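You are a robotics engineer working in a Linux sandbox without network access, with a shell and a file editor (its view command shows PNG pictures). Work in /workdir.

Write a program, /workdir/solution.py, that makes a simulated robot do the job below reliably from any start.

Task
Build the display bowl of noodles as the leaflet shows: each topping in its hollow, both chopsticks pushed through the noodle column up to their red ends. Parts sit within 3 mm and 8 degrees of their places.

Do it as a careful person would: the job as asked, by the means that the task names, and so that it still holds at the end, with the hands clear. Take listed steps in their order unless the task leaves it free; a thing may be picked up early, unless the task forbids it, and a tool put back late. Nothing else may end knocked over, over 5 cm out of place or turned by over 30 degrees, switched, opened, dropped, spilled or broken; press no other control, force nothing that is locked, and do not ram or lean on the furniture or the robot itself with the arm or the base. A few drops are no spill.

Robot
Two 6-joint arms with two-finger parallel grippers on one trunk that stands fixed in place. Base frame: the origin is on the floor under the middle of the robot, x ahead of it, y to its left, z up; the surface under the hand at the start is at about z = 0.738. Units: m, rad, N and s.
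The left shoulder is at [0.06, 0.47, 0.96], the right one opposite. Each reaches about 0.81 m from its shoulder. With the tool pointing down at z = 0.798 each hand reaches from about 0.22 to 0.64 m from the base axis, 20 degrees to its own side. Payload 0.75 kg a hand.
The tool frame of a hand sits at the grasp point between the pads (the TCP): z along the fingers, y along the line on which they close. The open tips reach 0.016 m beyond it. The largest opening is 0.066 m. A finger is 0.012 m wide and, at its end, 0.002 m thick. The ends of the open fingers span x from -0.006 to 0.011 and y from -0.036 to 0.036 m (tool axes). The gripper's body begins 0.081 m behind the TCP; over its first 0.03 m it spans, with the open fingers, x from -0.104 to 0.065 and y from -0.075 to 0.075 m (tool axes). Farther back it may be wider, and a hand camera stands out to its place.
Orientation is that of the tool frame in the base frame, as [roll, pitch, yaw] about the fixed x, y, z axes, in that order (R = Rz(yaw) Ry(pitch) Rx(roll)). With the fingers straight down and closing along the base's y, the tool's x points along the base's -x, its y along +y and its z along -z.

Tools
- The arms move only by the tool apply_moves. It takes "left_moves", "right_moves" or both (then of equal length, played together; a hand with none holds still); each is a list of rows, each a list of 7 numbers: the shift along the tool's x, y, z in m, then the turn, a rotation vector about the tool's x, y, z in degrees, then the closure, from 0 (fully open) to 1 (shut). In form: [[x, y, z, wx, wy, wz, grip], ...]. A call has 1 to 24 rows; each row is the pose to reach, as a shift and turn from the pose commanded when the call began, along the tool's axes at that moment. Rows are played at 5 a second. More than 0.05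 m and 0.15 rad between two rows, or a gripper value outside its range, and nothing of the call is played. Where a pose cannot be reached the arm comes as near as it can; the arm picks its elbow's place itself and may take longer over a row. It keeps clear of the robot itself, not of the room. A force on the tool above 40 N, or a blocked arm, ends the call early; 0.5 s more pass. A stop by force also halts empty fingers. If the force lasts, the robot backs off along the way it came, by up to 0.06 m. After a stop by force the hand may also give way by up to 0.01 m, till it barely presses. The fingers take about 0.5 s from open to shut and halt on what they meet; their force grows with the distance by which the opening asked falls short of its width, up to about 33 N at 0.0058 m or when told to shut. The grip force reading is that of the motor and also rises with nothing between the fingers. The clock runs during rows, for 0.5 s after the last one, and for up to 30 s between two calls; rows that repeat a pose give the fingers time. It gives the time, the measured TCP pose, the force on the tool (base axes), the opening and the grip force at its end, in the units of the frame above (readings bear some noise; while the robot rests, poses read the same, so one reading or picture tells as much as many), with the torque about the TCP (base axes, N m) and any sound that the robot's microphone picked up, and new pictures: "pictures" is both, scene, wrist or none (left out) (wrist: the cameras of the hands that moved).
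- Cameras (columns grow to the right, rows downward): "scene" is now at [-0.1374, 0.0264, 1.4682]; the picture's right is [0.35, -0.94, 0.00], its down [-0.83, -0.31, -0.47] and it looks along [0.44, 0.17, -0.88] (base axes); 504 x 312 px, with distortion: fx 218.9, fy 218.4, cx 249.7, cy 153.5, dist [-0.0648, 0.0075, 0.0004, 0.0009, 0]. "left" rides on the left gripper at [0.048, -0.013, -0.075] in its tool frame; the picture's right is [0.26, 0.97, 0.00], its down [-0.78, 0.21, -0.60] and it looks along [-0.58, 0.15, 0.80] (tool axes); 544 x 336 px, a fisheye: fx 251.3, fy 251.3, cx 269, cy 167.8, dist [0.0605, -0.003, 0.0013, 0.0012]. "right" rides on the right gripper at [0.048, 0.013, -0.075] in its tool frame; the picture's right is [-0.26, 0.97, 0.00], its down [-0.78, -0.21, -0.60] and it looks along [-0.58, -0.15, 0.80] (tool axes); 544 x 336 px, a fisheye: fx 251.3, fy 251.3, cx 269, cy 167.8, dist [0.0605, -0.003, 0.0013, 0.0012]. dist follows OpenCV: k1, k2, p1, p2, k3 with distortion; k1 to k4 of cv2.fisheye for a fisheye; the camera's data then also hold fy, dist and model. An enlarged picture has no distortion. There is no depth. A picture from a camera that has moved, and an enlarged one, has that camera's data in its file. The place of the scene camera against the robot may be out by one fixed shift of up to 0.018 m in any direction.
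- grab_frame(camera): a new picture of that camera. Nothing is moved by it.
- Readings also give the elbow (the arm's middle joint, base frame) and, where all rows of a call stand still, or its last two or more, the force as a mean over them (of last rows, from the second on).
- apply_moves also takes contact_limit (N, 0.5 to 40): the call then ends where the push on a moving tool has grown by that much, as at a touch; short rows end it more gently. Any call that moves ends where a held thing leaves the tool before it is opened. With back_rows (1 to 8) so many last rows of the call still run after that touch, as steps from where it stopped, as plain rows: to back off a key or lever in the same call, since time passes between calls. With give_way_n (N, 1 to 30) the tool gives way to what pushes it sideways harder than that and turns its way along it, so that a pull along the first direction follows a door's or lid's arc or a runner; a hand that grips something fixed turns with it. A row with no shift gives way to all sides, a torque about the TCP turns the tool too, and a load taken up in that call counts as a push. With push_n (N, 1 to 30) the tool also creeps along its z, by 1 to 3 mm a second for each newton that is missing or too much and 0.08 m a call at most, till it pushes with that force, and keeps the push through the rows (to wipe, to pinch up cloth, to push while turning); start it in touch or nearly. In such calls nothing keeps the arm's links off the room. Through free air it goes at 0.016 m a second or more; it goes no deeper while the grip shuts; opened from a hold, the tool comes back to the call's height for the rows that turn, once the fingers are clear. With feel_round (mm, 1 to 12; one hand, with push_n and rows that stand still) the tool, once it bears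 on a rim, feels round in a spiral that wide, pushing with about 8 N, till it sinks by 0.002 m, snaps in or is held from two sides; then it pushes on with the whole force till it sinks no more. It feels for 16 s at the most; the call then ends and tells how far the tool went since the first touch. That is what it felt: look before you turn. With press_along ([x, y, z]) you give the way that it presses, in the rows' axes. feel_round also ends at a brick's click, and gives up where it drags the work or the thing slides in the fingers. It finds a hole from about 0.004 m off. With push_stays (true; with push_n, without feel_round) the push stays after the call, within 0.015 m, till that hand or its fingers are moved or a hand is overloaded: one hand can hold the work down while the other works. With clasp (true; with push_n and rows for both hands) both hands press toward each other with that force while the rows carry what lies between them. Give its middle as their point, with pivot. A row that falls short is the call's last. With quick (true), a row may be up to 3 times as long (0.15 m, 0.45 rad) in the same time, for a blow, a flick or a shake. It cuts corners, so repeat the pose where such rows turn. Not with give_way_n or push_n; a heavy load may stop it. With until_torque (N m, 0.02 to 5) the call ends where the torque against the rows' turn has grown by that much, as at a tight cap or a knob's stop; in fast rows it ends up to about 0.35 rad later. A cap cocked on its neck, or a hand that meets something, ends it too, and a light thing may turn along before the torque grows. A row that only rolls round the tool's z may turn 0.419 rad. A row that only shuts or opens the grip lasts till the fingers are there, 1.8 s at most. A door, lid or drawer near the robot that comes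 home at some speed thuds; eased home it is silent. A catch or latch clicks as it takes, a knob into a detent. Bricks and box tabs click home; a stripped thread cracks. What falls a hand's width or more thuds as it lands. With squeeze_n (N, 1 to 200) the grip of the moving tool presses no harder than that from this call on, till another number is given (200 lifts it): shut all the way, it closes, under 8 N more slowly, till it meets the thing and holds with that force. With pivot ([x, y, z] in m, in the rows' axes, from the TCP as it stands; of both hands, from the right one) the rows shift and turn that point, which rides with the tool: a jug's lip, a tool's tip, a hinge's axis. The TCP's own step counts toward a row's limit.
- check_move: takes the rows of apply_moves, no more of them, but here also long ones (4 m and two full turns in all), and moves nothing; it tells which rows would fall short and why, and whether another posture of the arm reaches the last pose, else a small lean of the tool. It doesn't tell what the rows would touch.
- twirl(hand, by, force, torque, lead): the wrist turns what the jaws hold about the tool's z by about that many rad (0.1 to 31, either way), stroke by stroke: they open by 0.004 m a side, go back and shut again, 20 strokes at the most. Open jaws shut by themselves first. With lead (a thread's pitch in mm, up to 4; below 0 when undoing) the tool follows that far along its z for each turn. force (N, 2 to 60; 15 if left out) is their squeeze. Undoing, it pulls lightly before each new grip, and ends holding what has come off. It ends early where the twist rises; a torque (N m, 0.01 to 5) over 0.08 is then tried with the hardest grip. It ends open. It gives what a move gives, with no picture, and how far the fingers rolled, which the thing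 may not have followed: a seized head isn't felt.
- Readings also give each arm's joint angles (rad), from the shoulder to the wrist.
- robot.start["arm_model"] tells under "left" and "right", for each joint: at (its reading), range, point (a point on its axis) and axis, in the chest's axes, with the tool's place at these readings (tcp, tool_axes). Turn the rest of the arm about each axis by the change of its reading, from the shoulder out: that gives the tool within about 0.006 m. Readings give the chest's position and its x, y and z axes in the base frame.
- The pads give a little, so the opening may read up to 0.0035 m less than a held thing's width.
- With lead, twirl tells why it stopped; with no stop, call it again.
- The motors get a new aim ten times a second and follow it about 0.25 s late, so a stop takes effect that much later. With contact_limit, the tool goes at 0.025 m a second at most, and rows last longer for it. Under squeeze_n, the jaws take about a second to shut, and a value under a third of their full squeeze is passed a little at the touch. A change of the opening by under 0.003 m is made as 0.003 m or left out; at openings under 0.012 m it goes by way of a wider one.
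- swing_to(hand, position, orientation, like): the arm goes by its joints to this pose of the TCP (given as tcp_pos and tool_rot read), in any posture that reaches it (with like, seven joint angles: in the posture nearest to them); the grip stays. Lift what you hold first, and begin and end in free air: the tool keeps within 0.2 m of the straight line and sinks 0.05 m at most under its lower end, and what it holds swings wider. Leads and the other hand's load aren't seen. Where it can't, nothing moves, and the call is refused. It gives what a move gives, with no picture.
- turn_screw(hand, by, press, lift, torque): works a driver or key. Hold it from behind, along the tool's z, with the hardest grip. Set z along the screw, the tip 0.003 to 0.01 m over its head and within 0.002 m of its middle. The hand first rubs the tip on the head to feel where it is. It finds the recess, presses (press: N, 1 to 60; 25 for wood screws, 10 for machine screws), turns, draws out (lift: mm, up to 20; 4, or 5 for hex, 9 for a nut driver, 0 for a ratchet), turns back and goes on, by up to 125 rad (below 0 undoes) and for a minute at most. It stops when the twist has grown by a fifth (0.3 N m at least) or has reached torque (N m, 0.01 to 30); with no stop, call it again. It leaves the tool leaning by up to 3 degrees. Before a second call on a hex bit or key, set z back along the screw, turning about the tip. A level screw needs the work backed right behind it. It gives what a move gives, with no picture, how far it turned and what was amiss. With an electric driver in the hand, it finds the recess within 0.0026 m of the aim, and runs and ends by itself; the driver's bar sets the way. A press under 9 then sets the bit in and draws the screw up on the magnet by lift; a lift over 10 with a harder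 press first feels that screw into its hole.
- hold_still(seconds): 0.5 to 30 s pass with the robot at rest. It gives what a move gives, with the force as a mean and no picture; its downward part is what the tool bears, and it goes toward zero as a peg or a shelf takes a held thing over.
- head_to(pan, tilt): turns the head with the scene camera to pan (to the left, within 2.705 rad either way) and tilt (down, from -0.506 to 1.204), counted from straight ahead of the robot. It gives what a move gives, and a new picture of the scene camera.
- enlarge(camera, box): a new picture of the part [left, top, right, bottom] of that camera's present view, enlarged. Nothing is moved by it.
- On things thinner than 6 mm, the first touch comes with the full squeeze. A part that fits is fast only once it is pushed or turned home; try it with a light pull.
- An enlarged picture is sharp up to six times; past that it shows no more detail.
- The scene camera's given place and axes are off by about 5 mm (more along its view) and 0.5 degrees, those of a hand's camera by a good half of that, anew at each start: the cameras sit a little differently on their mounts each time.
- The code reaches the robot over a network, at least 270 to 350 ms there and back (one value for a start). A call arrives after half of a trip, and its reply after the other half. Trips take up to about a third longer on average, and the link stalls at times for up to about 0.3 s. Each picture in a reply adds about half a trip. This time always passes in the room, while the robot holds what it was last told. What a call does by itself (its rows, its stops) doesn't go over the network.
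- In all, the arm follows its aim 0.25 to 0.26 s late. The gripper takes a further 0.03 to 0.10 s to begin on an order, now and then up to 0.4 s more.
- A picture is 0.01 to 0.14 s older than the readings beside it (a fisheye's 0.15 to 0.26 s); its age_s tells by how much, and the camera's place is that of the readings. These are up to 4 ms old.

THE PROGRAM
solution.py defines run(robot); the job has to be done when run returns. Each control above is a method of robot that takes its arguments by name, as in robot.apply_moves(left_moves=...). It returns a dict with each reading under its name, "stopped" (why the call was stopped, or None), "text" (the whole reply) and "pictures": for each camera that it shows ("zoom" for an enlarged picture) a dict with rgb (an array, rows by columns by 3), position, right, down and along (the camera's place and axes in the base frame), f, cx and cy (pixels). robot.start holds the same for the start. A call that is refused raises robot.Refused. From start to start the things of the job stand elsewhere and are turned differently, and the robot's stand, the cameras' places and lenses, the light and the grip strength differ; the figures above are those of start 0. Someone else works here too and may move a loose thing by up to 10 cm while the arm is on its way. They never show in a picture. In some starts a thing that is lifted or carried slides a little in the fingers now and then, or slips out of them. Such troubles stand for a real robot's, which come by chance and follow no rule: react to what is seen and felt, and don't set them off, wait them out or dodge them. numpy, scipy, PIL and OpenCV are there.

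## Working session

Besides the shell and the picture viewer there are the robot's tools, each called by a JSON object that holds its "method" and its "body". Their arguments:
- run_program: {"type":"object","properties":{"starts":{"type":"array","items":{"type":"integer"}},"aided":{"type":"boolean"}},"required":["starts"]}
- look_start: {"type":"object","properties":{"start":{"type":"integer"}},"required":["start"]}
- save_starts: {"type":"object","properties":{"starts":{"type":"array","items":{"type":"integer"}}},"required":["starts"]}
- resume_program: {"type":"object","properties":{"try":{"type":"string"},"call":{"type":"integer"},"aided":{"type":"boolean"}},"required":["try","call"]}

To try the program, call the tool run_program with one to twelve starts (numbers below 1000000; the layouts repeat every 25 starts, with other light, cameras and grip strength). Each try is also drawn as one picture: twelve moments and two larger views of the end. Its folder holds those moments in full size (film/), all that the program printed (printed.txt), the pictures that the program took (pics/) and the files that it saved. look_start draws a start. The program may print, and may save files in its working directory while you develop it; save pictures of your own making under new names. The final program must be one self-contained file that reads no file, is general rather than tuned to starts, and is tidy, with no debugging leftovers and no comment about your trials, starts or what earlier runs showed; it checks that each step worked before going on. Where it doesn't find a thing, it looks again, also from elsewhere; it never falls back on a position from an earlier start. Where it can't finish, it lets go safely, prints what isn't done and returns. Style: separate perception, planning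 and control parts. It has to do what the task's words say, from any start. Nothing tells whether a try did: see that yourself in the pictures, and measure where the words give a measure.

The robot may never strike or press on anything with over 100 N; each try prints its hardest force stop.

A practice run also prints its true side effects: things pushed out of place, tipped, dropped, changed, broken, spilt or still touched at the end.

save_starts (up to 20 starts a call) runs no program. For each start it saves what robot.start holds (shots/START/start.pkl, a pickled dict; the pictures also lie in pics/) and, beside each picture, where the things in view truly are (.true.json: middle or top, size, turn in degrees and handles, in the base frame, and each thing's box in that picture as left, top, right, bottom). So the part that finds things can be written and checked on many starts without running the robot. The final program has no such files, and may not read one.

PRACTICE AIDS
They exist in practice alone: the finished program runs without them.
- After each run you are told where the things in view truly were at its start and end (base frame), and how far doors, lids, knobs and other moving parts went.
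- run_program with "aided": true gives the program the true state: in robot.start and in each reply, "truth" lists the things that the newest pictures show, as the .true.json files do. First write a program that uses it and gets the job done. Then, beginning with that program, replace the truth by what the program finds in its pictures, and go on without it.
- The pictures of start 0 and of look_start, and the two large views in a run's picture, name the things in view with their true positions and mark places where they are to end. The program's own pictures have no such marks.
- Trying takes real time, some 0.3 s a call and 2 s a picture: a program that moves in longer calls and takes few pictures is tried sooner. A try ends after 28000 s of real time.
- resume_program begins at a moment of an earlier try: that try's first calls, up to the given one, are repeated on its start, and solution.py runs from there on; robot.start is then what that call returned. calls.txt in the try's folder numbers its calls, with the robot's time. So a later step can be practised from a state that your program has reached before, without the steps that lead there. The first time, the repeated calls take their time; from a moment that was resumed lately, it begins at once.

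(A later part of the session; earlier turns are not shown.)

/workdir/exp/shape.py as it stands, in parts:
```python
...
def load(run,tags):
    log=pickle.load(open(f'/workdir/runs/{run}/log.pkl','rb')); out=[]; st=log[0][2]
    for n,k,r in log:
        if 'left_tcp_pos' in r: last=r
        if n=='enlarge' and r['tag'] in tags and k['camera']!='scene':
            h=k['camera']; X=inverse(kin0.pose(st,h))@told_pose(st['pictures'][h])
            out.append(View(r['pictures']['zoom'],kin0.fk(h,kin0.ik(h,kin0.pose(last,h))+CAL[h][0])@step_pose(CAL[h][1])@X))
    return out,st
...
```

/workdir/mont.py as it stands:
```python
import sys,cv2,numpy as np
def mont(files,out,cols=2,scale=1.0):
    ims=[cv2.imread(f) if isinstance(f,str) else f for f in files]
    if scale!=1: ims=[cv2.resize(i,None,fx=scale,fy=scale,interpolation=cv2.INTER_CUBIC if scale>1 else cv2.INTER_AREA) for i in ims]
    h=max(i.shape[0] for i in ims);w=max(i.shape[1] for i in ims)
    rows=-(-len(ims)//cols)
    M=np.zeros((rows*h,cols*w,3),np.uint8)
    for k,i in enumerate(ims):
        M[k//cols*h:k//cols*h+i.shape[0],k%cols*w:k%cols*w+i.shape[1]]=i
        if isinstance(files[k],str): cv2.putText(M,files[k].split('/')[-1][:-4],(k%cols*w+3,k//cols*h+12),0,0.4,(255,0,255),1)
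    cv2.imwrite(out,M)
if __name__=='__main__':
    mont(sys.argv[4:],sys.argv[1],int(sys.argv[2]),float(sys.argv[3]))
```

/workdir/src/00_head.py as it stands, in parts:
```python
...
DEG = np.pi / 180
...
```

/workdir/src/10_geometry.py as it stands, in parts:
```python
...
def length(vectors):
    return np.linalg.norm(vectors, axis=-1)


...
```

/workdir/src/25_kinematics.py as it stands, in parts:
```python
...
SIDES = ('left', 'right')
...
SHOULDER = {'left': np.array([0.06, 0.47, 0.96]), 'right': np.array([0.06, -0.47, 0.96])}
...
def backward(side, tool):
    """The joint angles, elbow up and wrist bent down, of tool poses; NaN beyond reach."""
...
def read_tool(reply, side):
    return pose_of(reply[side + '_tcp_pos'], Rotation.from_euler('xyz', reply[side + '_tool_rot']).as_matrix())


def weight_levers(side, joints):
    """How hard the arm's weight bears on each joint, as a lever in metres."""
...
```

View /workdir/start0/pics/000_scene.png

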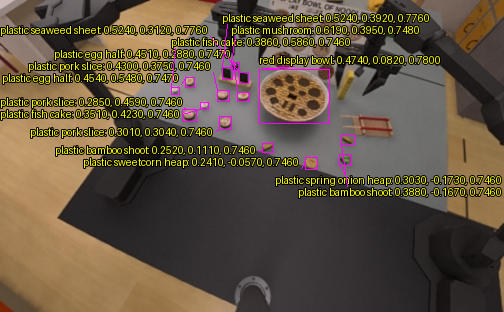

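```bash
cd /workdir && cat > exp/lib.py <<'E'
import sys,pickle,glob; sys.path.insert(0,'/workdir'); sys.path.insert(0,'/workdir/exp')
for f in sorted(glob.glob('/workdir/src/*.py')): exec(compile(open(f).read(),f,'exec'))
from mont import mont
np.set_printoptions(precision=2,suppress=True,linewidth=170)
E
cat > exp/lag.py <<'E'
exec(open('/workdir/exp/lib.py').read())
D=[]
for s in (7,10,17):
    log=pickle.load(open(f'/workdir/runs/009_start{s}/log.pkl','rb')); prev={}
    for n,k,r in log:
        if n=='apply_moves':
            h=r['side']; q=backward(h,read_tool(r,h)); 
            if h in prev and r['tag']=='lag': D.append((s,h,r['aim'],r['aim']-prev[h][0],q-r['aim'],q-prev[h][1],weight_levers(h,r['aim']),r[h+'_force']))
            prev[h]=(r['aim'],q)
pickle.dump(D,open('/workdir/exp/lag.pkl','wb'))
for j in range(6):
  print('joint',j)
  for s in (7,10,17):
    for h in SIDES:
      out=''
      for sg in (1,-1):
        for big in (1,0):
          d=[x for x in D if x[0]==s and x[1]==h and x[3][j]*sg>0 and (abs(x[3][j])>0.02)==big]
          y=np.array([x[4][j] for x in d])*1000; L=np.array([x[6][j] for x in d])
          if L.std()>0:
            c=np.polyfit(L,y,1); out+=f' | {sg:+d} {"big" if big else "sm"} {c[1]:5.1f}+{c[0]:6.1f}L sd{(y-np.polyval(c,L)).std():4.1f}'
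          else: out+=f' | {sg:+d} {"big" if big else "sm"} {y.mean():5.1f} sd{y.std():4.1f}'
      print(s,h[0],out)
E
python3 exp/lag.py
```

```text
joint 0
7 l  | +1 big  79.6 sd17.0 | +1 sm  73.8 sd19.0 | -1 big  81.6 sd21.3 | -1 sm  86.7 sd17.3
7 r  | +1 big   1.2 sd 5.4 | +1 sm   0.0 sd 4.9 | -1 big   4.1 sd 8.1 | -1 sm   4.8 sd 7.8
10 l  | +1 big  -2.9 sd 3.2 | +1 sm  -2.0 sd 3.2 | -1 big   2.6 sd 2.1 | -1 sm   2.6 sd 2.1
10 r  | +1 big  -2.7 sd 2.1 | +1 sm  -2.6 sd 2.4 | -1 big   1.9 sd 2.9 | -1 sm   1.9 sd 2.4
17 l  | +1 big  -4.1 sd 5.0 | +1 sm  -3.1 sd 4.2 | -1 big   3.6 sd 4.3 | -1 sm   1.7 sd 3.9
17 r  | +1 big  -1.6 sd 3.5 | +1 sm  -2.0 sd 3.6 | -1 big   3.2 sd 3.7 | -1 sm   2.0 sd 2.8
joint 1
7 l  | +1 big -68.3+ 241.6L sd21.2 | +1 sm -69.8+ 214.4L sd22.1 | -1 big -44.1+ 281.3L sd17.6 | -1 sm -37.0+ 251.5L sd19.3
7 r  | +1 big -191.0+ 379.4L sd21.0 | +1 sm -190.8+ 380.2L sd21.6 | -1 big -185.0+ 509.8L sd21.7 | -1 sm -182.7+ 514.5L sd19.9
10 l  | +1 big  -2.5+  26.4L sd 2.9 | +1 sm   1.9+  13.8L sd 4.7 | -1 big   4.7+  84.7L sd 1.9 | -1 sm   5.0+  61.1L sd 6.5
10 r  | +1 big  -6.7+  40.6L sd 2.8 | +1 sm  -2.8+  33.2L sd 5.6 | -1 big   7.4+  74.8L sd 2.9 | -1 sm   3.5+  86.4L sd 4.7
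17 l  | +1 big  -2.5+  21.7L sd 3.6 | +1 sm   1.5+  10.2L sd 4.2 | -1 big   6.1+  83.7L sd 2.5 | -1 sm   8.7+  49.3L sd 6.9
17 r  | +1 big  -3.5+  22.7L sd 3.7 | +1 sm   0.2+  19.9L sd 6.3 | -1 big  11.4+  53.4L sd 3.3 | -1 sm   3.6+  78.7L sd 5.5
joint 2
7 l  | +1 big  38.8+-1169.6L sd24.1 | +1 sm  79.8+-1275.0L sd29.4 | -1 big -223.3+-162.3L sd28.4 | -1 sm -273.5+ -12.0L sd28.9
7 r  | +1 big 160.8+-1020.3L sd15.8 | +1 sm 340.0+-1677.5L sd18.6 | -1 big 826.9+-3281.8L sd37.0 | -1 sm 843.8+-3334.2L sd33.9
10 l  | +1 big -20.5+  73.8L sd 2.6 | +1 sm -36.1+ 139.8L sd 3.2 | -1 big  28.0+ -48.7L sd 4.0 | -1 sm  16.3+ -14.6L sd 3.0
10 r  | +1 big  50.9+-190.0L sd 3.5 | +1 sm  -8.1+  30.7L sd 5.1 | -1 big  28.1+ -45.7L sd 3.5 | -1 sm  34.5+ -77.1L sd 5.2
17 l  | +1 big  23.7+ -86.2L sd 2.2 | +1 sm -30.1+ 116.5L sd 5.7 | -1 big  82.3+-230.3L sd 4.1 | -1 sm  39.8+ -95.4L sd 3.6
17 r  | +1 big -28.0+ 105.9L sd 3.3 | +1 sm -69.8+ 262.7L sd 5.6 | -1 big -38.5+ 181.8L sd 5.4 | -1 sm   1.6+  40.3L sd 4.1
joint 3
7 l  | +1 big -44.6 sd53.4 | +1 sm -35.4 sd59.9 | -1 big   8.4 sd71.5 | -1 sm -13.1 sd68.5
7 r  | +1 big -51.6 sd40.4 | +1 sm -49.6 sd39.5 | -1 big -26.4 sd25.9 | -1 sm -30.6 sd30.8
10 l  | +1 big  -4.0 sd 3.5 | +1 sm  -3.8 sd 5.6 | -1 big   5.0 sd 4.2 | -1 sm   2.1 sd 4.7
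10 r  | +1 big  -3.6 sd 3.2 | +1 sm  -2.7 sd 3.3 | -1 big   3.6 sd 3.1 | -1 sm   0.6 sd 3.9
17 l  | +1 big  -4.7 sd 5.1 | +1 sm  -3.4 sd 4.3 | -1 big   3.9 sd 6.6 | -1 sm   2.1 sd 4.0
17 r  | +1 big  -4.9 sd 5.1 | +1 sm  -3.8 sd 4.9 | -1 big   4.3 sd 2.7 | -1 sm   1.8 sd 2.9
joint 4
7 l  | +1 big 384.2+-515.9L sd26.8 | +1 sm 371.7+-140.6L sd25.7 | -1 big 366.6+ 384.9L sd26.1 | -1 sm 390.1+-391.6L sd26.8
7 r  | +1 big 176.0+ 424.9L sd21.3 | +1 sm 176.8+ 419.7L sd20.0 | -1 big 187.1+  86.1L sd13.4 | -1 sm 181.4+ 248.3L sd13.1
10 l  | +1 big  -4.2+ -36.2L sd 4.5 | +1 sm  -4.3+  51.3L sd 3.2 | -1 big  12.2+-229.7L sd 3.5 | -1 sm   4.3+  20.2L sd 2.9
10 r  | +1 big  -4.8+  68.8L sd 4.7 | +1 sm  -3.0+ 156.7L sd 2.1 | -1 big   3.1+ 128.5L sd 3.0 | -1 sm   1.8+ 132.7L sd 2.3
17 l  | +1 big  -1.9+-131.3L sd 3.5 | +1 sm  -1.1+  -5.9L sd 5.2 | -1 big  11.5+-154.1L sd 3.6 | -1 sm   2.3+  88.8L sd 3.9
17 r  | +1 big  -3.0+ -13.3L sd 3.9 | +1 sm  -2.9+  49.5L sd 3.8 | -1 big   8.1+ -93.9L sd 3.3 | -1 sm   4.8+ -34.5L sd 4.5
joint 5
7 l  | +1 big -38.4 sd131.5 | +1 sm -29.9 sd121.5 | -1 big -36.9 sd102.2 | -1 sm -38.8 sd111.4
7 r  | +1 big  35.0 sd35.0 | +1 sm  37.4 sd34.3 | -1 big  41.8 sd36.4 | -1 sm  38.1 sd36.8
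10 l  | +1 big  -4.1 sd 5.3 | +1 sm  -2.2 sd 5.5 | -1 big   2.1 sd 4.9 | -1 sm   1.3 sd 5.4
10 r  | +1 big  -2.4 sd 4.1 | +1 sm  -0.9 sd 5.2 | -1 big   2.8 sd 4.2 | -1 sm   3.0 sd 5.6
17 l  | +1 big  -3.1 sd 9.5 | +1 sm  -2.2 sd 5.9 | -1 big   0.5 sd 6.5 | -1 sm   0.6 sd 5.4
17 r  | +1 big   0.9 sd 6.2 | +1 sm  -0.6 sd 5.9 | -1 big   0.7 sd 4.9 | -1 sm   3.7 sd 5.2
```

```bash
cd /workdir && cat runs/009_start7/printed.txt | head -20; cat > exp/lag2.py <<'E'
exec(open('/workdir/exp/lib.py').read())
np.set_printoptions(precision=0)
log=pickle.load(open(f'/workdir/runs/009_start7/log.pkl','rb'))
for i,(n,k,r) in enumerate(log[:140]):
    if n=='apply_moves':
        h=r['side']; q=backward(h,read_tool(r,h)); 
        t=r['text'].split('\n'); t=[x for x in t if not x.startswith(('left','right','chest','head','time'))]
        print(i,h[0],(q-r['aim'])*1000,np.round(r['aim'],2).tolist() if abs(q-r['aim']).max()>0.05 else '',str(t)[:250])
E
python3 exp/lag2.py | head -60
```

```text
3 l [-2.  7. -4. -4.  0.  2.]  []
4 l [ 1.  2. -3. -0.  1. -4.]  []
7 l [ -5.  13.  18.   7.  -8. -15.]  []
8 l [-106.  111.  -61.   61.   38. -294.] [0.23, -0.99, 2.93, 0.01, 0.74, 0.06] []
9 l [  -94.  -793.  -253.  3174.   437. -3397.] [0.23, -0.1, 3.13, -3.13, 0.34, 3.2] []
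12 l [ -26.    7. -350.    5.  423. -167.] [0.23, -0.99, 2.93, 0.01, 0.74, 0.06] []
13 l [  13. -114. -248.   47.  406. -269.] [0.86, -0.37, 2.56, -0.35, 0.99, 1.89] []
14 l [  27. -344. -136.  237.  489. -442.] [0.86, 0.01, 2.68, -0.59, 0.53, 2.22] []
17 l [  25. -102. -254.   37.  412. -254.] [0.86, -0.37, 2.56, -0.35, 0.99, 1.89] []
18 l [ 164.  -78. -301. -164.  376.  205.] [-0.48, -0.12, 2.32, 0.38, 0.93, -1.6] []
19 l [ 135. -225. -209. -320.  394.  352.] [-0.48, 0.17, 2.42, 0.58, 0.57, -1.86] []
22 l [ 156.  -52. -301. -159.  369.  198.] [-0.48, -0.12, 2.32, 0.38, 0.93, -1.6] []
23 l [  90. -101. -320.  -67.  484.  -31.] [-0.04, -0.5, 2.74, 0.01, 0.45, 0.06] []
24 l [   62.  -451.  -186.  3045.   302. -3156.] [-0.04, 0.03, 2.85, -3.13, 0.19, 3.2] []
27 l [  91.  -99. -303.  -66.  476.  -28.] [-0.04, -0.5, 2.74, 0.01, 0.45, 0.06] []
28 l [  79.  -76. -245.   23.  376. -186.] [0.4, -0.12, 2.32, -0.36, 0.93, 1.72] []
29 l [  60. -225. -149.  152.  399. -322.] [0.4, 0.17, 2.42, -0.55, 0.57, 1.98] []
32 l [  80.  -63. -244.   14.  384. -181.] [0.4, -0.12, 2.32, -0.36, 0.93, 1.72] []
33 l [ -47.  -11. -346.   12.  452. -174.] [0.65, -0.85, 2.81, 0.01, 0.87, 0.06] []
34 l [-105. -521. -247.   28.  860. -254.] [0.65, -0.28, 3.02, 0.01, 0.09, 0.06] []
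37 l [ -59.  -15. -329.   15.  451. -194.] [0.65, -0.85, 2.81, 0.01, 0.87, 0.06] []
38 l [  -8. -228. -203.  121.  407. -390.] [1.47, -0.35, 2.64, -0.52, 0.99, 2.11] []
39 l [  21. -494.  -64.  432.  449. -683.] [1.47, 0.1, 2.73, -0.91, 0.56, 2.63] []
42 l [   5. -219. -200.  118.  401. -379.] [1.47, -0.35, 2.64, -0.52, 0.99, 2.11] []
43 l [ 120.   19. -280. -102.  331.   98.] [0.11, 0.49, 1.45, 0.32, 1.08, -1.19] []
44 l [ 110.  -65. -185. -139.  300.  121.] [0.11, 0.64, 1.53, 0.37, 0.85, -1.29] []
47 l [ 117.   53. -296.  -95.  336.   94.] [0.11, 0.49, 1.45, 0.32, 1.08, -1.19] []
48 l [ 123.  112. -450.  -74.  376.  168.] [0.02, 0.76, 1.04, 0.46, 1.42, -1.73] []
49 l [ 106.  -16. -236. -103.  297.  131.] [0.02, 0.9, 1.11, 0.49, 1.22, -1.84] []
52 l [ 112.  119. -465.  -69.  384.  155.] [0.02, 0.76, 1.04, 0.46, 1.42, -1.73] []
53 r [ 1.  4. 16. -1. 12.  5.]  []
54 r [-1. -1. 14.  1. -6. -3.]  []
57 r [ 1. 35. 15. -1. -5.  1.]  []
58 r [-6.  6. 15. 11. -5. -9.]  []
59 r [ -5.   7.  -5.  11.   9. -10.]  []
62 r [ -4.  43.  11.   2. -11.  -1.]  []
63 r [-9. 13. -3.  4.  2. -6.]  []
64 r [  -0. -225.  -69.  247.  265. -283.] [1.28, 0.03, 2.67, -0.82, 0.38, 1.68] []
67 r [  28.  -80. -118.   -3.  233.  -22.] [1.28, -0.34, 2.55, -0.43, 0.81, 1.22] []
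68 r [ -9. -78. -89. -14. 179. -49.] [1.4, 0.16, 2.08, -0.49, 1.2, 2.32] []
69 r [ -21. -133.  -51.    8.  185.  -76.] [1.4, 0.4, 2.14, -0.57, 0.92, 2.48] []
72 r [-11. -65. -79. -21. 172. -48.] [1.4, 0.16, 2.08, -0.49, 1.2, 2.32] []
73 r [  22. -101. -121.   10.  217.  -37.] [0.69, -0.1, 2.31, -0.45, 0.94, 1.65] []
74 r [  -8. -187.  -59.   97.  201. -139.] [0.69, 0.18, 2.41, -0.64, 0.59, 1.91] []
77 r [  17. -107.  -98.    4.  204.  -37.] [0.69, -0.1, 2.31, -0.45, 0.94, 1.65] []
78 r [  44. -176. -131.  -53.  285.   83.] [0.26, -0.46, 2.73, -0.08, 0.44, 0.01] []
79 r [   15.  -356.   -50.  3077.   -40. -3059.] [0.26, 0.05, 2.84, -3.22, 0.2, 3.15] []
82 r [  47. -181. -106.  -58.  270.   83.] [0.26, -0.46, 2.73, -0.08, 0.44, 0.01] []
83 r [   8. -164.  -85.  -51.  192.  111.] [-0.14, -0.18, 2.4, 0.29, 0.87, -1.43] []
84 r [   6. -247.  -43. -165.  207.  224.] [-0.14, 0.13, 2.5, 0.55, 0.49, -1.75] []
87 r [   3. -147.  -90.  -46.  194.  100.] [-0.14, -0.18, 2.4, 0.29, 0.87, -1.43] []
88 r [   5.  -92. -100.    4.  199.  -39.] [1.09, -0.04, 2.25, -0.45, 0.9, 1.5] []
89 r [  -5. -158.  -61.   77.  207. -112.] [1.09, 0.23, 2.34, -0.64, 0.57, 1.74] []
92 r [  6. -78. -98.  -4. 194. -37.] [1.09, -0.04, 2.25, -0.45, 0.9, 1.5] []
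93 r [ -5. -76. -85. -20. 161. -43.] [1.15, 0.3, 1.86, -0.5, 1.24, 2.23] []
94 r [ -10. -120.  -43.    3.  160.  -52.] [1.15, 0.51, 1.92, -0.56, 1.0, 2.36] []
97 r [ -3. -52. -87. -22. 163. -40.] [1.15, 0.3, 1.86, -0.5, 1.24, 2.23] []
98 l [ 130.   31. -317.  -74.  366.   -7.] [-0.07, 0.35, 1.66, -0.01, 1.34, -0.07] []
99 l [ 130.   31. -317.  -74.  365.   -8.] [-0.07, 0.35, 1.66, -0.01, 1.34, -0.07] []
102 l [ 126.   30. -318.  -72.  366.   -6.] [-0.07, 0.35, 1.66, -0.01, 1.34, -0.07] []
```

```bash
cd /workdir && cat > exp/lag2.py <<'E'
exec(open('/workdir/exp/lib.py').read())
log=pickle.load(open(f'/workdir/runs/009_start7/log.pkl','rb'))
for i in (8,64): print(log[i][2]['text'], log[i][2].keys())
st=log[0][2]; print(st['arm_model']['left'])
np.set_printoptions(precision=0)
for s in (10,17):
  log=pickle.load(open(f'/workdir/runs/009_start{s}/log.pkl','rb'))
  for h in SIDES:
    E=np.array([backward(h,read_tool(r,h))-r['aim'] for n,k,r in log if n=='apply_moves' and r['side']==h and r['tag']=='lag'])*1000
    print(s,h); print(E.reshape(-1,8,6).mean(1).T)
E
python3 exp/lag2.py
```

```text
time: 16.2
left_tcp_pos: [0.2101, 0.4404, 0.8881]
left_tool_rot: [3.122, 0.373, 2.819]
left_force: [6.2, 0.5, 2.9]
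left_moment: [-0.05, 0.24, 0.02]
left_gripper_width: 0.0661
left_grasp_force: 0.2
left_joint angles: [0.129, -0.88, 0.0, 2.873, 0.073, 0.778, -0.234]
left_elbow: [-0.1311, 0.4949, 1.1969]
left hand out of reach, approached as far as the arm can: row 10 (row 10: the arm would meet the robot's body; short by 0.004 m and 0.087 rad)
right_tcp_pos: [0.2515, -0.5497, 1.0476]
right_tool_rot: [3.134, -0.005, -3.136]
right_force: [8.4, -1.4, 3.8]
right_moment: [-0.05, -0.35, -0.05]
right_gripper_width: 0.0661
right_grasp_force: 0.0
right_joint angles: [-0.398, -0.497, 0.0, 2.084, 0.003, 1.564, -0.403]
right_elbow: [-0.0239, -0.4351, 1.2521]
left joints allow a turn about the tool's z of: [0.349, -0.698]
chest position: [-0.0001, 0.0, 0.9601]
chest axes: [[1.0, 0.0, 0.0], [0.0, 1.0, 0.0], [0.0, 0.0, 1.0]]
head pan, tilt: [0.091, 0.929] dict_keys(['stopped', 'text', 'time', 'left_tcp_pos', 'left_tool_rot', 'left_force', 'left_moment', 'left_gripper_width', 'left_grasp_force', 'left_joint angles', 'left_elbow', 'left hand out of reach, approached as far as the arm can', 'right_tcp_pos', 'right_tool_rot', 'right_force', 'right_moment', 'right_gripper_width', 'right_grasp_force', 'right_joint angles', 'right_elbow', "left joints allow a turn about the tool's z of", 'chest position', 'chest axes', 'head pan, tilt', 'truth', 'pictures', 'tag', 'aim', 'side'])
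time: 114.8
left_tcp_pos: [0.5885, 0.3218, 0.9562]
left_tool_rot: [-3.042, 0.391, 1.379]
left_force: [-24.0, 3.0, -5.5]
left_moment: [0.11, -0.23, 0.13]
left_gripper_width: 0.0661
left_grasp_force: 0.0
left_joint angles: [0.138, 0.885, 0.0, 0.567, 0.393, 1.801, -1.576]
left_elbow: [0.327, 0.4331, 1.1041]
right_tcp_pos: [0.1894, -0.2637, 0.8578]
right_tool_rot: [-3.079, 0.368, -2.796]
right_force: [0.8, 1.6, 5.6]
right_moment: [-0.27, 0.04, -0.2]
right_gripper_width: 0.0661
right_grasp_force: 0.0
right_joint angles: [1.283, -0.194, 0.0, 2.599, -0.572, 0.646, 1.395]
right_elbow: [0.06, -0.4701, 1.2661]
right hand out of reach, approached as far as the arm can: row 2 (row 2: the arm would meet the robot's body; short by 0.008 m and 0.0 rad)
right joints allow a turn about the tool's z of: [0.524, 0.0]
chest position: [-0.0001, 0.0, 0.9601]
chest axes: [[1.0, 0.0, 0.0], [0.0, 1.0, 0.0], [0.0, 0.0, 1.0]]
head pan, tilt: [0.091, 0.929] dict_keys(['stopped', 'text', 'time', 'left_tcp_pos', 'left_tool_rot', 'left_force', 'left_moment', 'left_gripper_width', 'left_grasp_force', 'left_joint angles', 'left_elbow', 'right_tcp_pos', 'right_tool_rot', 'right_force', 'right_moment', 'right_gripper_width', 'right_grasp_force', 'right_joint angles', 'right_elbow', 'right hand out of reach, approached as far as the arm can', "right joints allow a turn about the tool's z of", 'chest position', 'chest axes', 'head pan, tilt', 'truth', 'pictures', 'tag', 'aim', 'side'])
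{'at': [0.86394, 0.037, 0.0, 1.35612, -0.00052, 1.76505, 0.86097], 'range': [[-3.05433, 3.05433], [-1.81514, 1.22173], [0.0, 0.0], [0.03491, 3.10669], [-3.05433, 3.05433], [-1.8326, 2.19911], [-3.05433, 3.05433]], 'point': [[0.06, 0.47, -0.0481], [0.06, 0.47, 0.0], [0.06, 0.47, 0.0], [0.1059, 0.4163, 0.2976], [0.2337, 0.2666, 0.3329], [0.2976, 0.1918, 0.3506], [0.2966, 0.1931, 0.2459]], 'axis': [[0.0, 0.0, -1.0], [0.7604, 0.6495, 0.0], [0.0, 0.0, 0.0], [0.7604, 0.6495, 0.0], [-0.6393, 0.7484, -0.1767], [0.7603, 0.6496, 0.0006], [0.0104, -0.013, 0.9999]], 'slides': [False, False, False, False, False, False, False], 'tcp': [0.2957, 0.1944, 0.1509], 'tool_axes': [[-1.0, 0.002, 0.0096], [0.0021, 0.9999, 0.013], [-0.0096, 0.013, -0.9999]]}
10 leftTraceback (most recent call last):
  File "/workdir/exp/lag2.py", line 10, in <module>
    print(s,h); print(E.reshape(-1,8,6).mean(1).T)
                      ~~~~~~~~~^^^^^^^^
ValueError: cannot reshape array of size 444 into shape (8,6)
```

```bash
cd /workdir && cat > exp/lag2.py <<'E'
exec(open('/workdir/exp/lib.py').read())
np.set_printoptions(precision=0)
for s in (10,17):
  log=pickle.load(open(f'/workdir/runs/009_start{s}/log.pkl','rb'))
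  for h in SIDES:
    G=[];cur=[]
    for n,k,r in log:
        if n=='apply_moves' and r['side']==h:
            if any('out of reach' in x for x in r): print('short',[ (x,r[x]) for x in r if 'out of' in x])
            if r['tag']=='lag': cur.append(backward(h,read_tool(r,h))-r['aim'])
            elif cur: G.append(cur);cur=[]
    print(s,h); print(np.array([np.mean(g[-8:],0) for g in G]).T*1000)
for g in G[:3]: print(np.array(g).T*1000)
E
python3 exp/lag2.py
```

```text
10 left
[[ 1. -0. -2.  1. -2. -0.  3.  0. -1.]
 [13.  7. 10. 18.  9. 11.  7. 16.  6.]
 [10. 11.  4.  6.  5.  9.  7. 10.  6.]
 [-3. -3.  2. -2.  6. -5. -3.  0.  2.]
 [-2.  0. -0.  1. -1.  4.  1.  4.  3.]
 [-0. -1. -2. -2. -6. -1.  5.  2. -3.]]
10 right
[[ 1.  1. -1. -3. -1.  1.  1. -0.  1.]
 [11. 20. 20. 21. 22. 12.  4. 18. 13.]
 [ 9. 11. 11.  6.  2.  2.  6.  5.  6.]
 [-1. -1.  1.  2.  3. -3. -3. -2. -2.]
 [-0.  1. -1.  2.  6.  4.  6.  0.  3.]
 [ 2.  1.  1. -4. -4.  3.  4.  1.  2.]]
17 left
[[-3.  0.  2. -1. -7. -1. -1.  1.  4.]
 [13.  8.  7. 17. 10.  8. 10. 17.  7.]
 [12.  9.  5.  5.  4. 10.  9.  7.  7.]
 [-1. -3. -1. -0.  7. -3.  1. -2. -6.]
 [-2.  2.  0.  5. -2.  6.  2.  7.  0.]
 [-8.  0.  3. -3. -8. -2. -2.  2.  6.]]
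17 right
[[-1.  2. -2.  1.  3. -1.  1. -1.  4.]
 [11. 18. 21. 16. 19. 11.  3. 20. 11.]
 [ 7. 10.  9. 15.  9.  6. 12.  5.  6.]
 [ 1. -1. -1.  2. -5. -2.  2. -1. -2.]
 [ 3.  3.  2. -0.  0.  2.  3. -1.  3.]
 [-2.  3. -1.  3.  5. -1. -0. -1.  6.]]
[[ 3. -2. -5. -4.  2. -1.  0. -3.]
 [ 3.  2. 23. 23. -3. -1. 18. 21.]
 [ 5.  4. 12. 13. -5. -4. 18. 15.]
 [-2.  3.  5.  0. -7. -5.  5.  6.]
 [ 4. -1.  1.  2. 14. 13. -5. -3.]
 [-2. -6. -1.  4. -2. -3. -1. -5.]]
[[-1. -5.  1.  3.  4.  1.  5.  4.]
 [ 7.  6. 32. 31.  0.  4. 31. 30.]
 [10. 10.  3.  5. 18. 10. 10. 12.]
 [-6. -3.  9.  2. -4. -3.  0.  1.]
 [ 2.  1.  2.  1.  0.  4. 10.  5.]
 [ 6.  4. -7. -1.  8. 10.  6. -1.]]
[[-4. -3.  5. -1. -6. -3. -1. -4.]
 [25. 27.  4.  3. 26. 23. 30. 29.]
 [ 7.  5. 14. 16. -2.  5. 11. 12.]
 [ 3.  3. -8. -0.  3.  1. -5. -4.]
 [-7. -3.  3.  5. -2. -1. 11.  8.]
 [-0. -1. -1. -5. -3. -5.  3.  2.]]
```

```bash
cd /workdir
cat > exp/lay.py <<'E'
exec(open('/workdir/exp/lib.py').read())
ims=[]
for s in range(20):
    st=pickle.load(open(f'/workdir/shots/{s}/start.pkl','rb'))
    import json
    tr={}
    for f in glob.glob(f'/workdir/shots/{s}/pics/*.true.json'):
        j=json.load(open(f))
        for t in (j if isinstance(j,list) else j.get('things',j)): tr[(t['name'],tuple(t['centre']))]=t
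    if s==0: print(list(tr.values())[:2])
    im=np.full((330,560,3),255,np.uint8); P=lambda x,y:(int(280-y*400),int(330-x*400))
    for h in SIDES:
        for r in (0.2,0.6,0.7): cv2.circle(im,P(*SHOULDER[h][:2]),int(r*400),(200,200,200),1)
    cv2.circle(im,P(0.35,0),54,(0,200,0),1); far=[]
    for t in tr.values():
        x,y,z=t['centre']; nm=t['name'].replace('plastic ','')
        d=min(length(np.array([x,y])-SHOULDER[h][:2]) for h in SIDES)
        if 'bowl' in nm: cv2.circle(im,P(x,y),54,(0,0,255),1); cv2.line(im,P(x,y),P(x+.135*np.cos(t['yaw']*DEG),y+.135*np.sin(t['yaw']*DEG)),(0,0,255)); continue
        if d>0.6 or d<0.25: far.append((nm[:5],round(float(d),2)))
        cv2.circle(im,P(x,y),int(max(t['size'][:2])*200) if 'chop' not in nm else 3,(255,0,0),1); cv2.putText(im,nm[:2],P(x-0.01,y+0.02),0,0.4,(0,0,0))
    cv2.putText(im,str(s),(5,20),0,0.7,(0,0,0),2); ims.append(im); print(s,len(tr),far)
mont(ims,'pics/lay.png',4,0.8)
E
python3 exp/lay.py
```

```text
[{'name': 'red display bowl', 'centre': [0.474, 0.082, 0.78], 'size': [0.27, 0.27, 0.085], 'yaw': 80.0, 'tilt': 0, 'foot_top_z': [0.738, 0.823], 'box': [108, 57, 259, 204]}, {'name': 'plastic pork slice', 'centre': [0.301, 0.304, 0.746], 'size': [0.049, 0.049, 0.016], 'yaw': -176.0, 'tilt': 0, 'foot_top_z': [0.738, 0.754], 'box': [314, 46, 347, 78]}]
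0 16 [('pork ', 0.23), ('butte', 0.24)]
1 16 [('pork ', 0.23), ('pork ', 0.22), ('mushr', 0.69), ('sweet', 0.63)]
2 16 [('butte', 0.7), ('seawe', 0.61)]
3 16 [('pork ', 0.69), ('sweet', 0.7), ('bambo', 0.65), ('seawe', 0.6)]
4 16 [('pork ', 0.63), ('fish ', 0.7), ('sweet', 0.61)]
5 16 [('fish ', 0.65), ('fish ', 0.62), ('butte', 0.23), ('bambo', 0.23)]
6 16 [('egg h', 0.62), ('fish ', 0.68), ('seawe', 0.61)]
7 16 [('pork ', 0.23), ('egg h', 0.66), ('fish ', 0.23), ('sweet', 0.61), ('bambo', 0.68)]
8 16 [('egg h', 0.24), ('bambo', 0.63)]
9 16 [('egg h', 0.68), ('bambo', 0.69)]
10 16 [('fish ', 0.68), ('bambo', 0.61)]
11 16 [('pork ', 0.25), ('egg h', 0.66), ('fish ', 0.2), ('mushr', 0.62), ('sprin', 0.24)]
12 16 []
13 16 [('butte', 0.65), ('seawe', 0.68), ('seawe', 0.63)]
14 16 [('egg h', 0.68), ('egg h', 0.62), ('fish ', 0.65), ('bambo', 0.24)]
15 16 [('fish ', 0.7), ('sweet', 0.62)]
16 16 [('fish ', 0.61), ('mushr', 0.25)]
17 16 [('pork ', 0.2), ('egg h', 0.62), ('butte', 0.65)]
18 16 [('egg h', 0.65), ('sprin', 0.24)]
19 16 [('pork ', 0.17), ('pork ', 0.2)]
```

View /workdir/pics/lay.png

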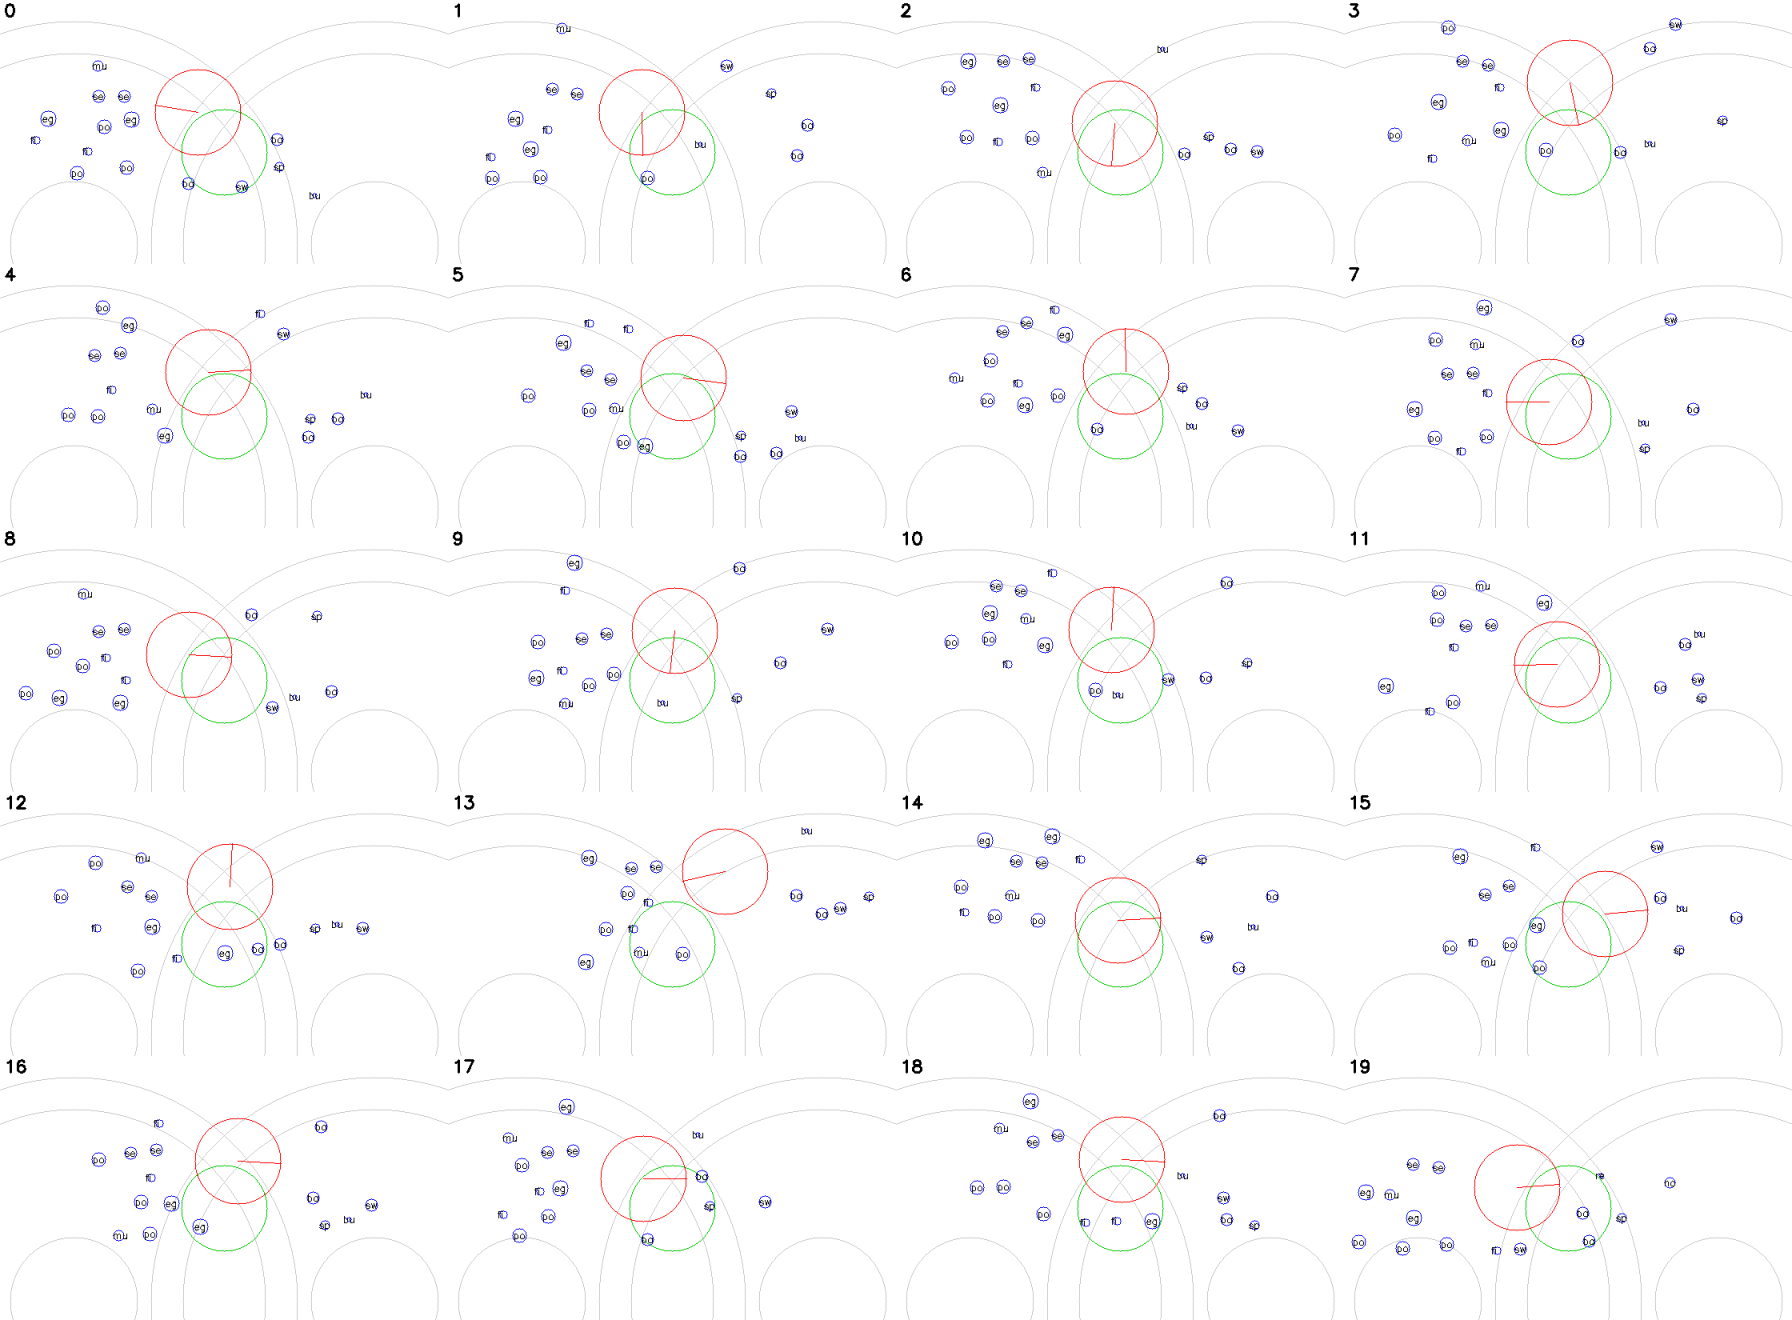

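```bash
cd /workdir && cat > /tmp/v.py <<'E'
exec(open('/workdir/exp/lib.py').read())
log=pickle.load(open(f'/workdir/runs/009_start7/log.pkl','rb'))
ims=[r['pictures']['zoom']['rgb'][...,::-1] for n,k,r in log if n=='enlarge' and r['tag']=='side']
mont(ims,'pics/a.png',7,0.36); print(len(ims))
ims=[r['pictures']['zoom']['rgb'][...,::-1] for n,k,r in log if n=='enlarge' and r['tag']=='finger']
mont(ims,'pics/b.png',4,0.6)
E
python3 /tmp/v.py
```

```text
19
```

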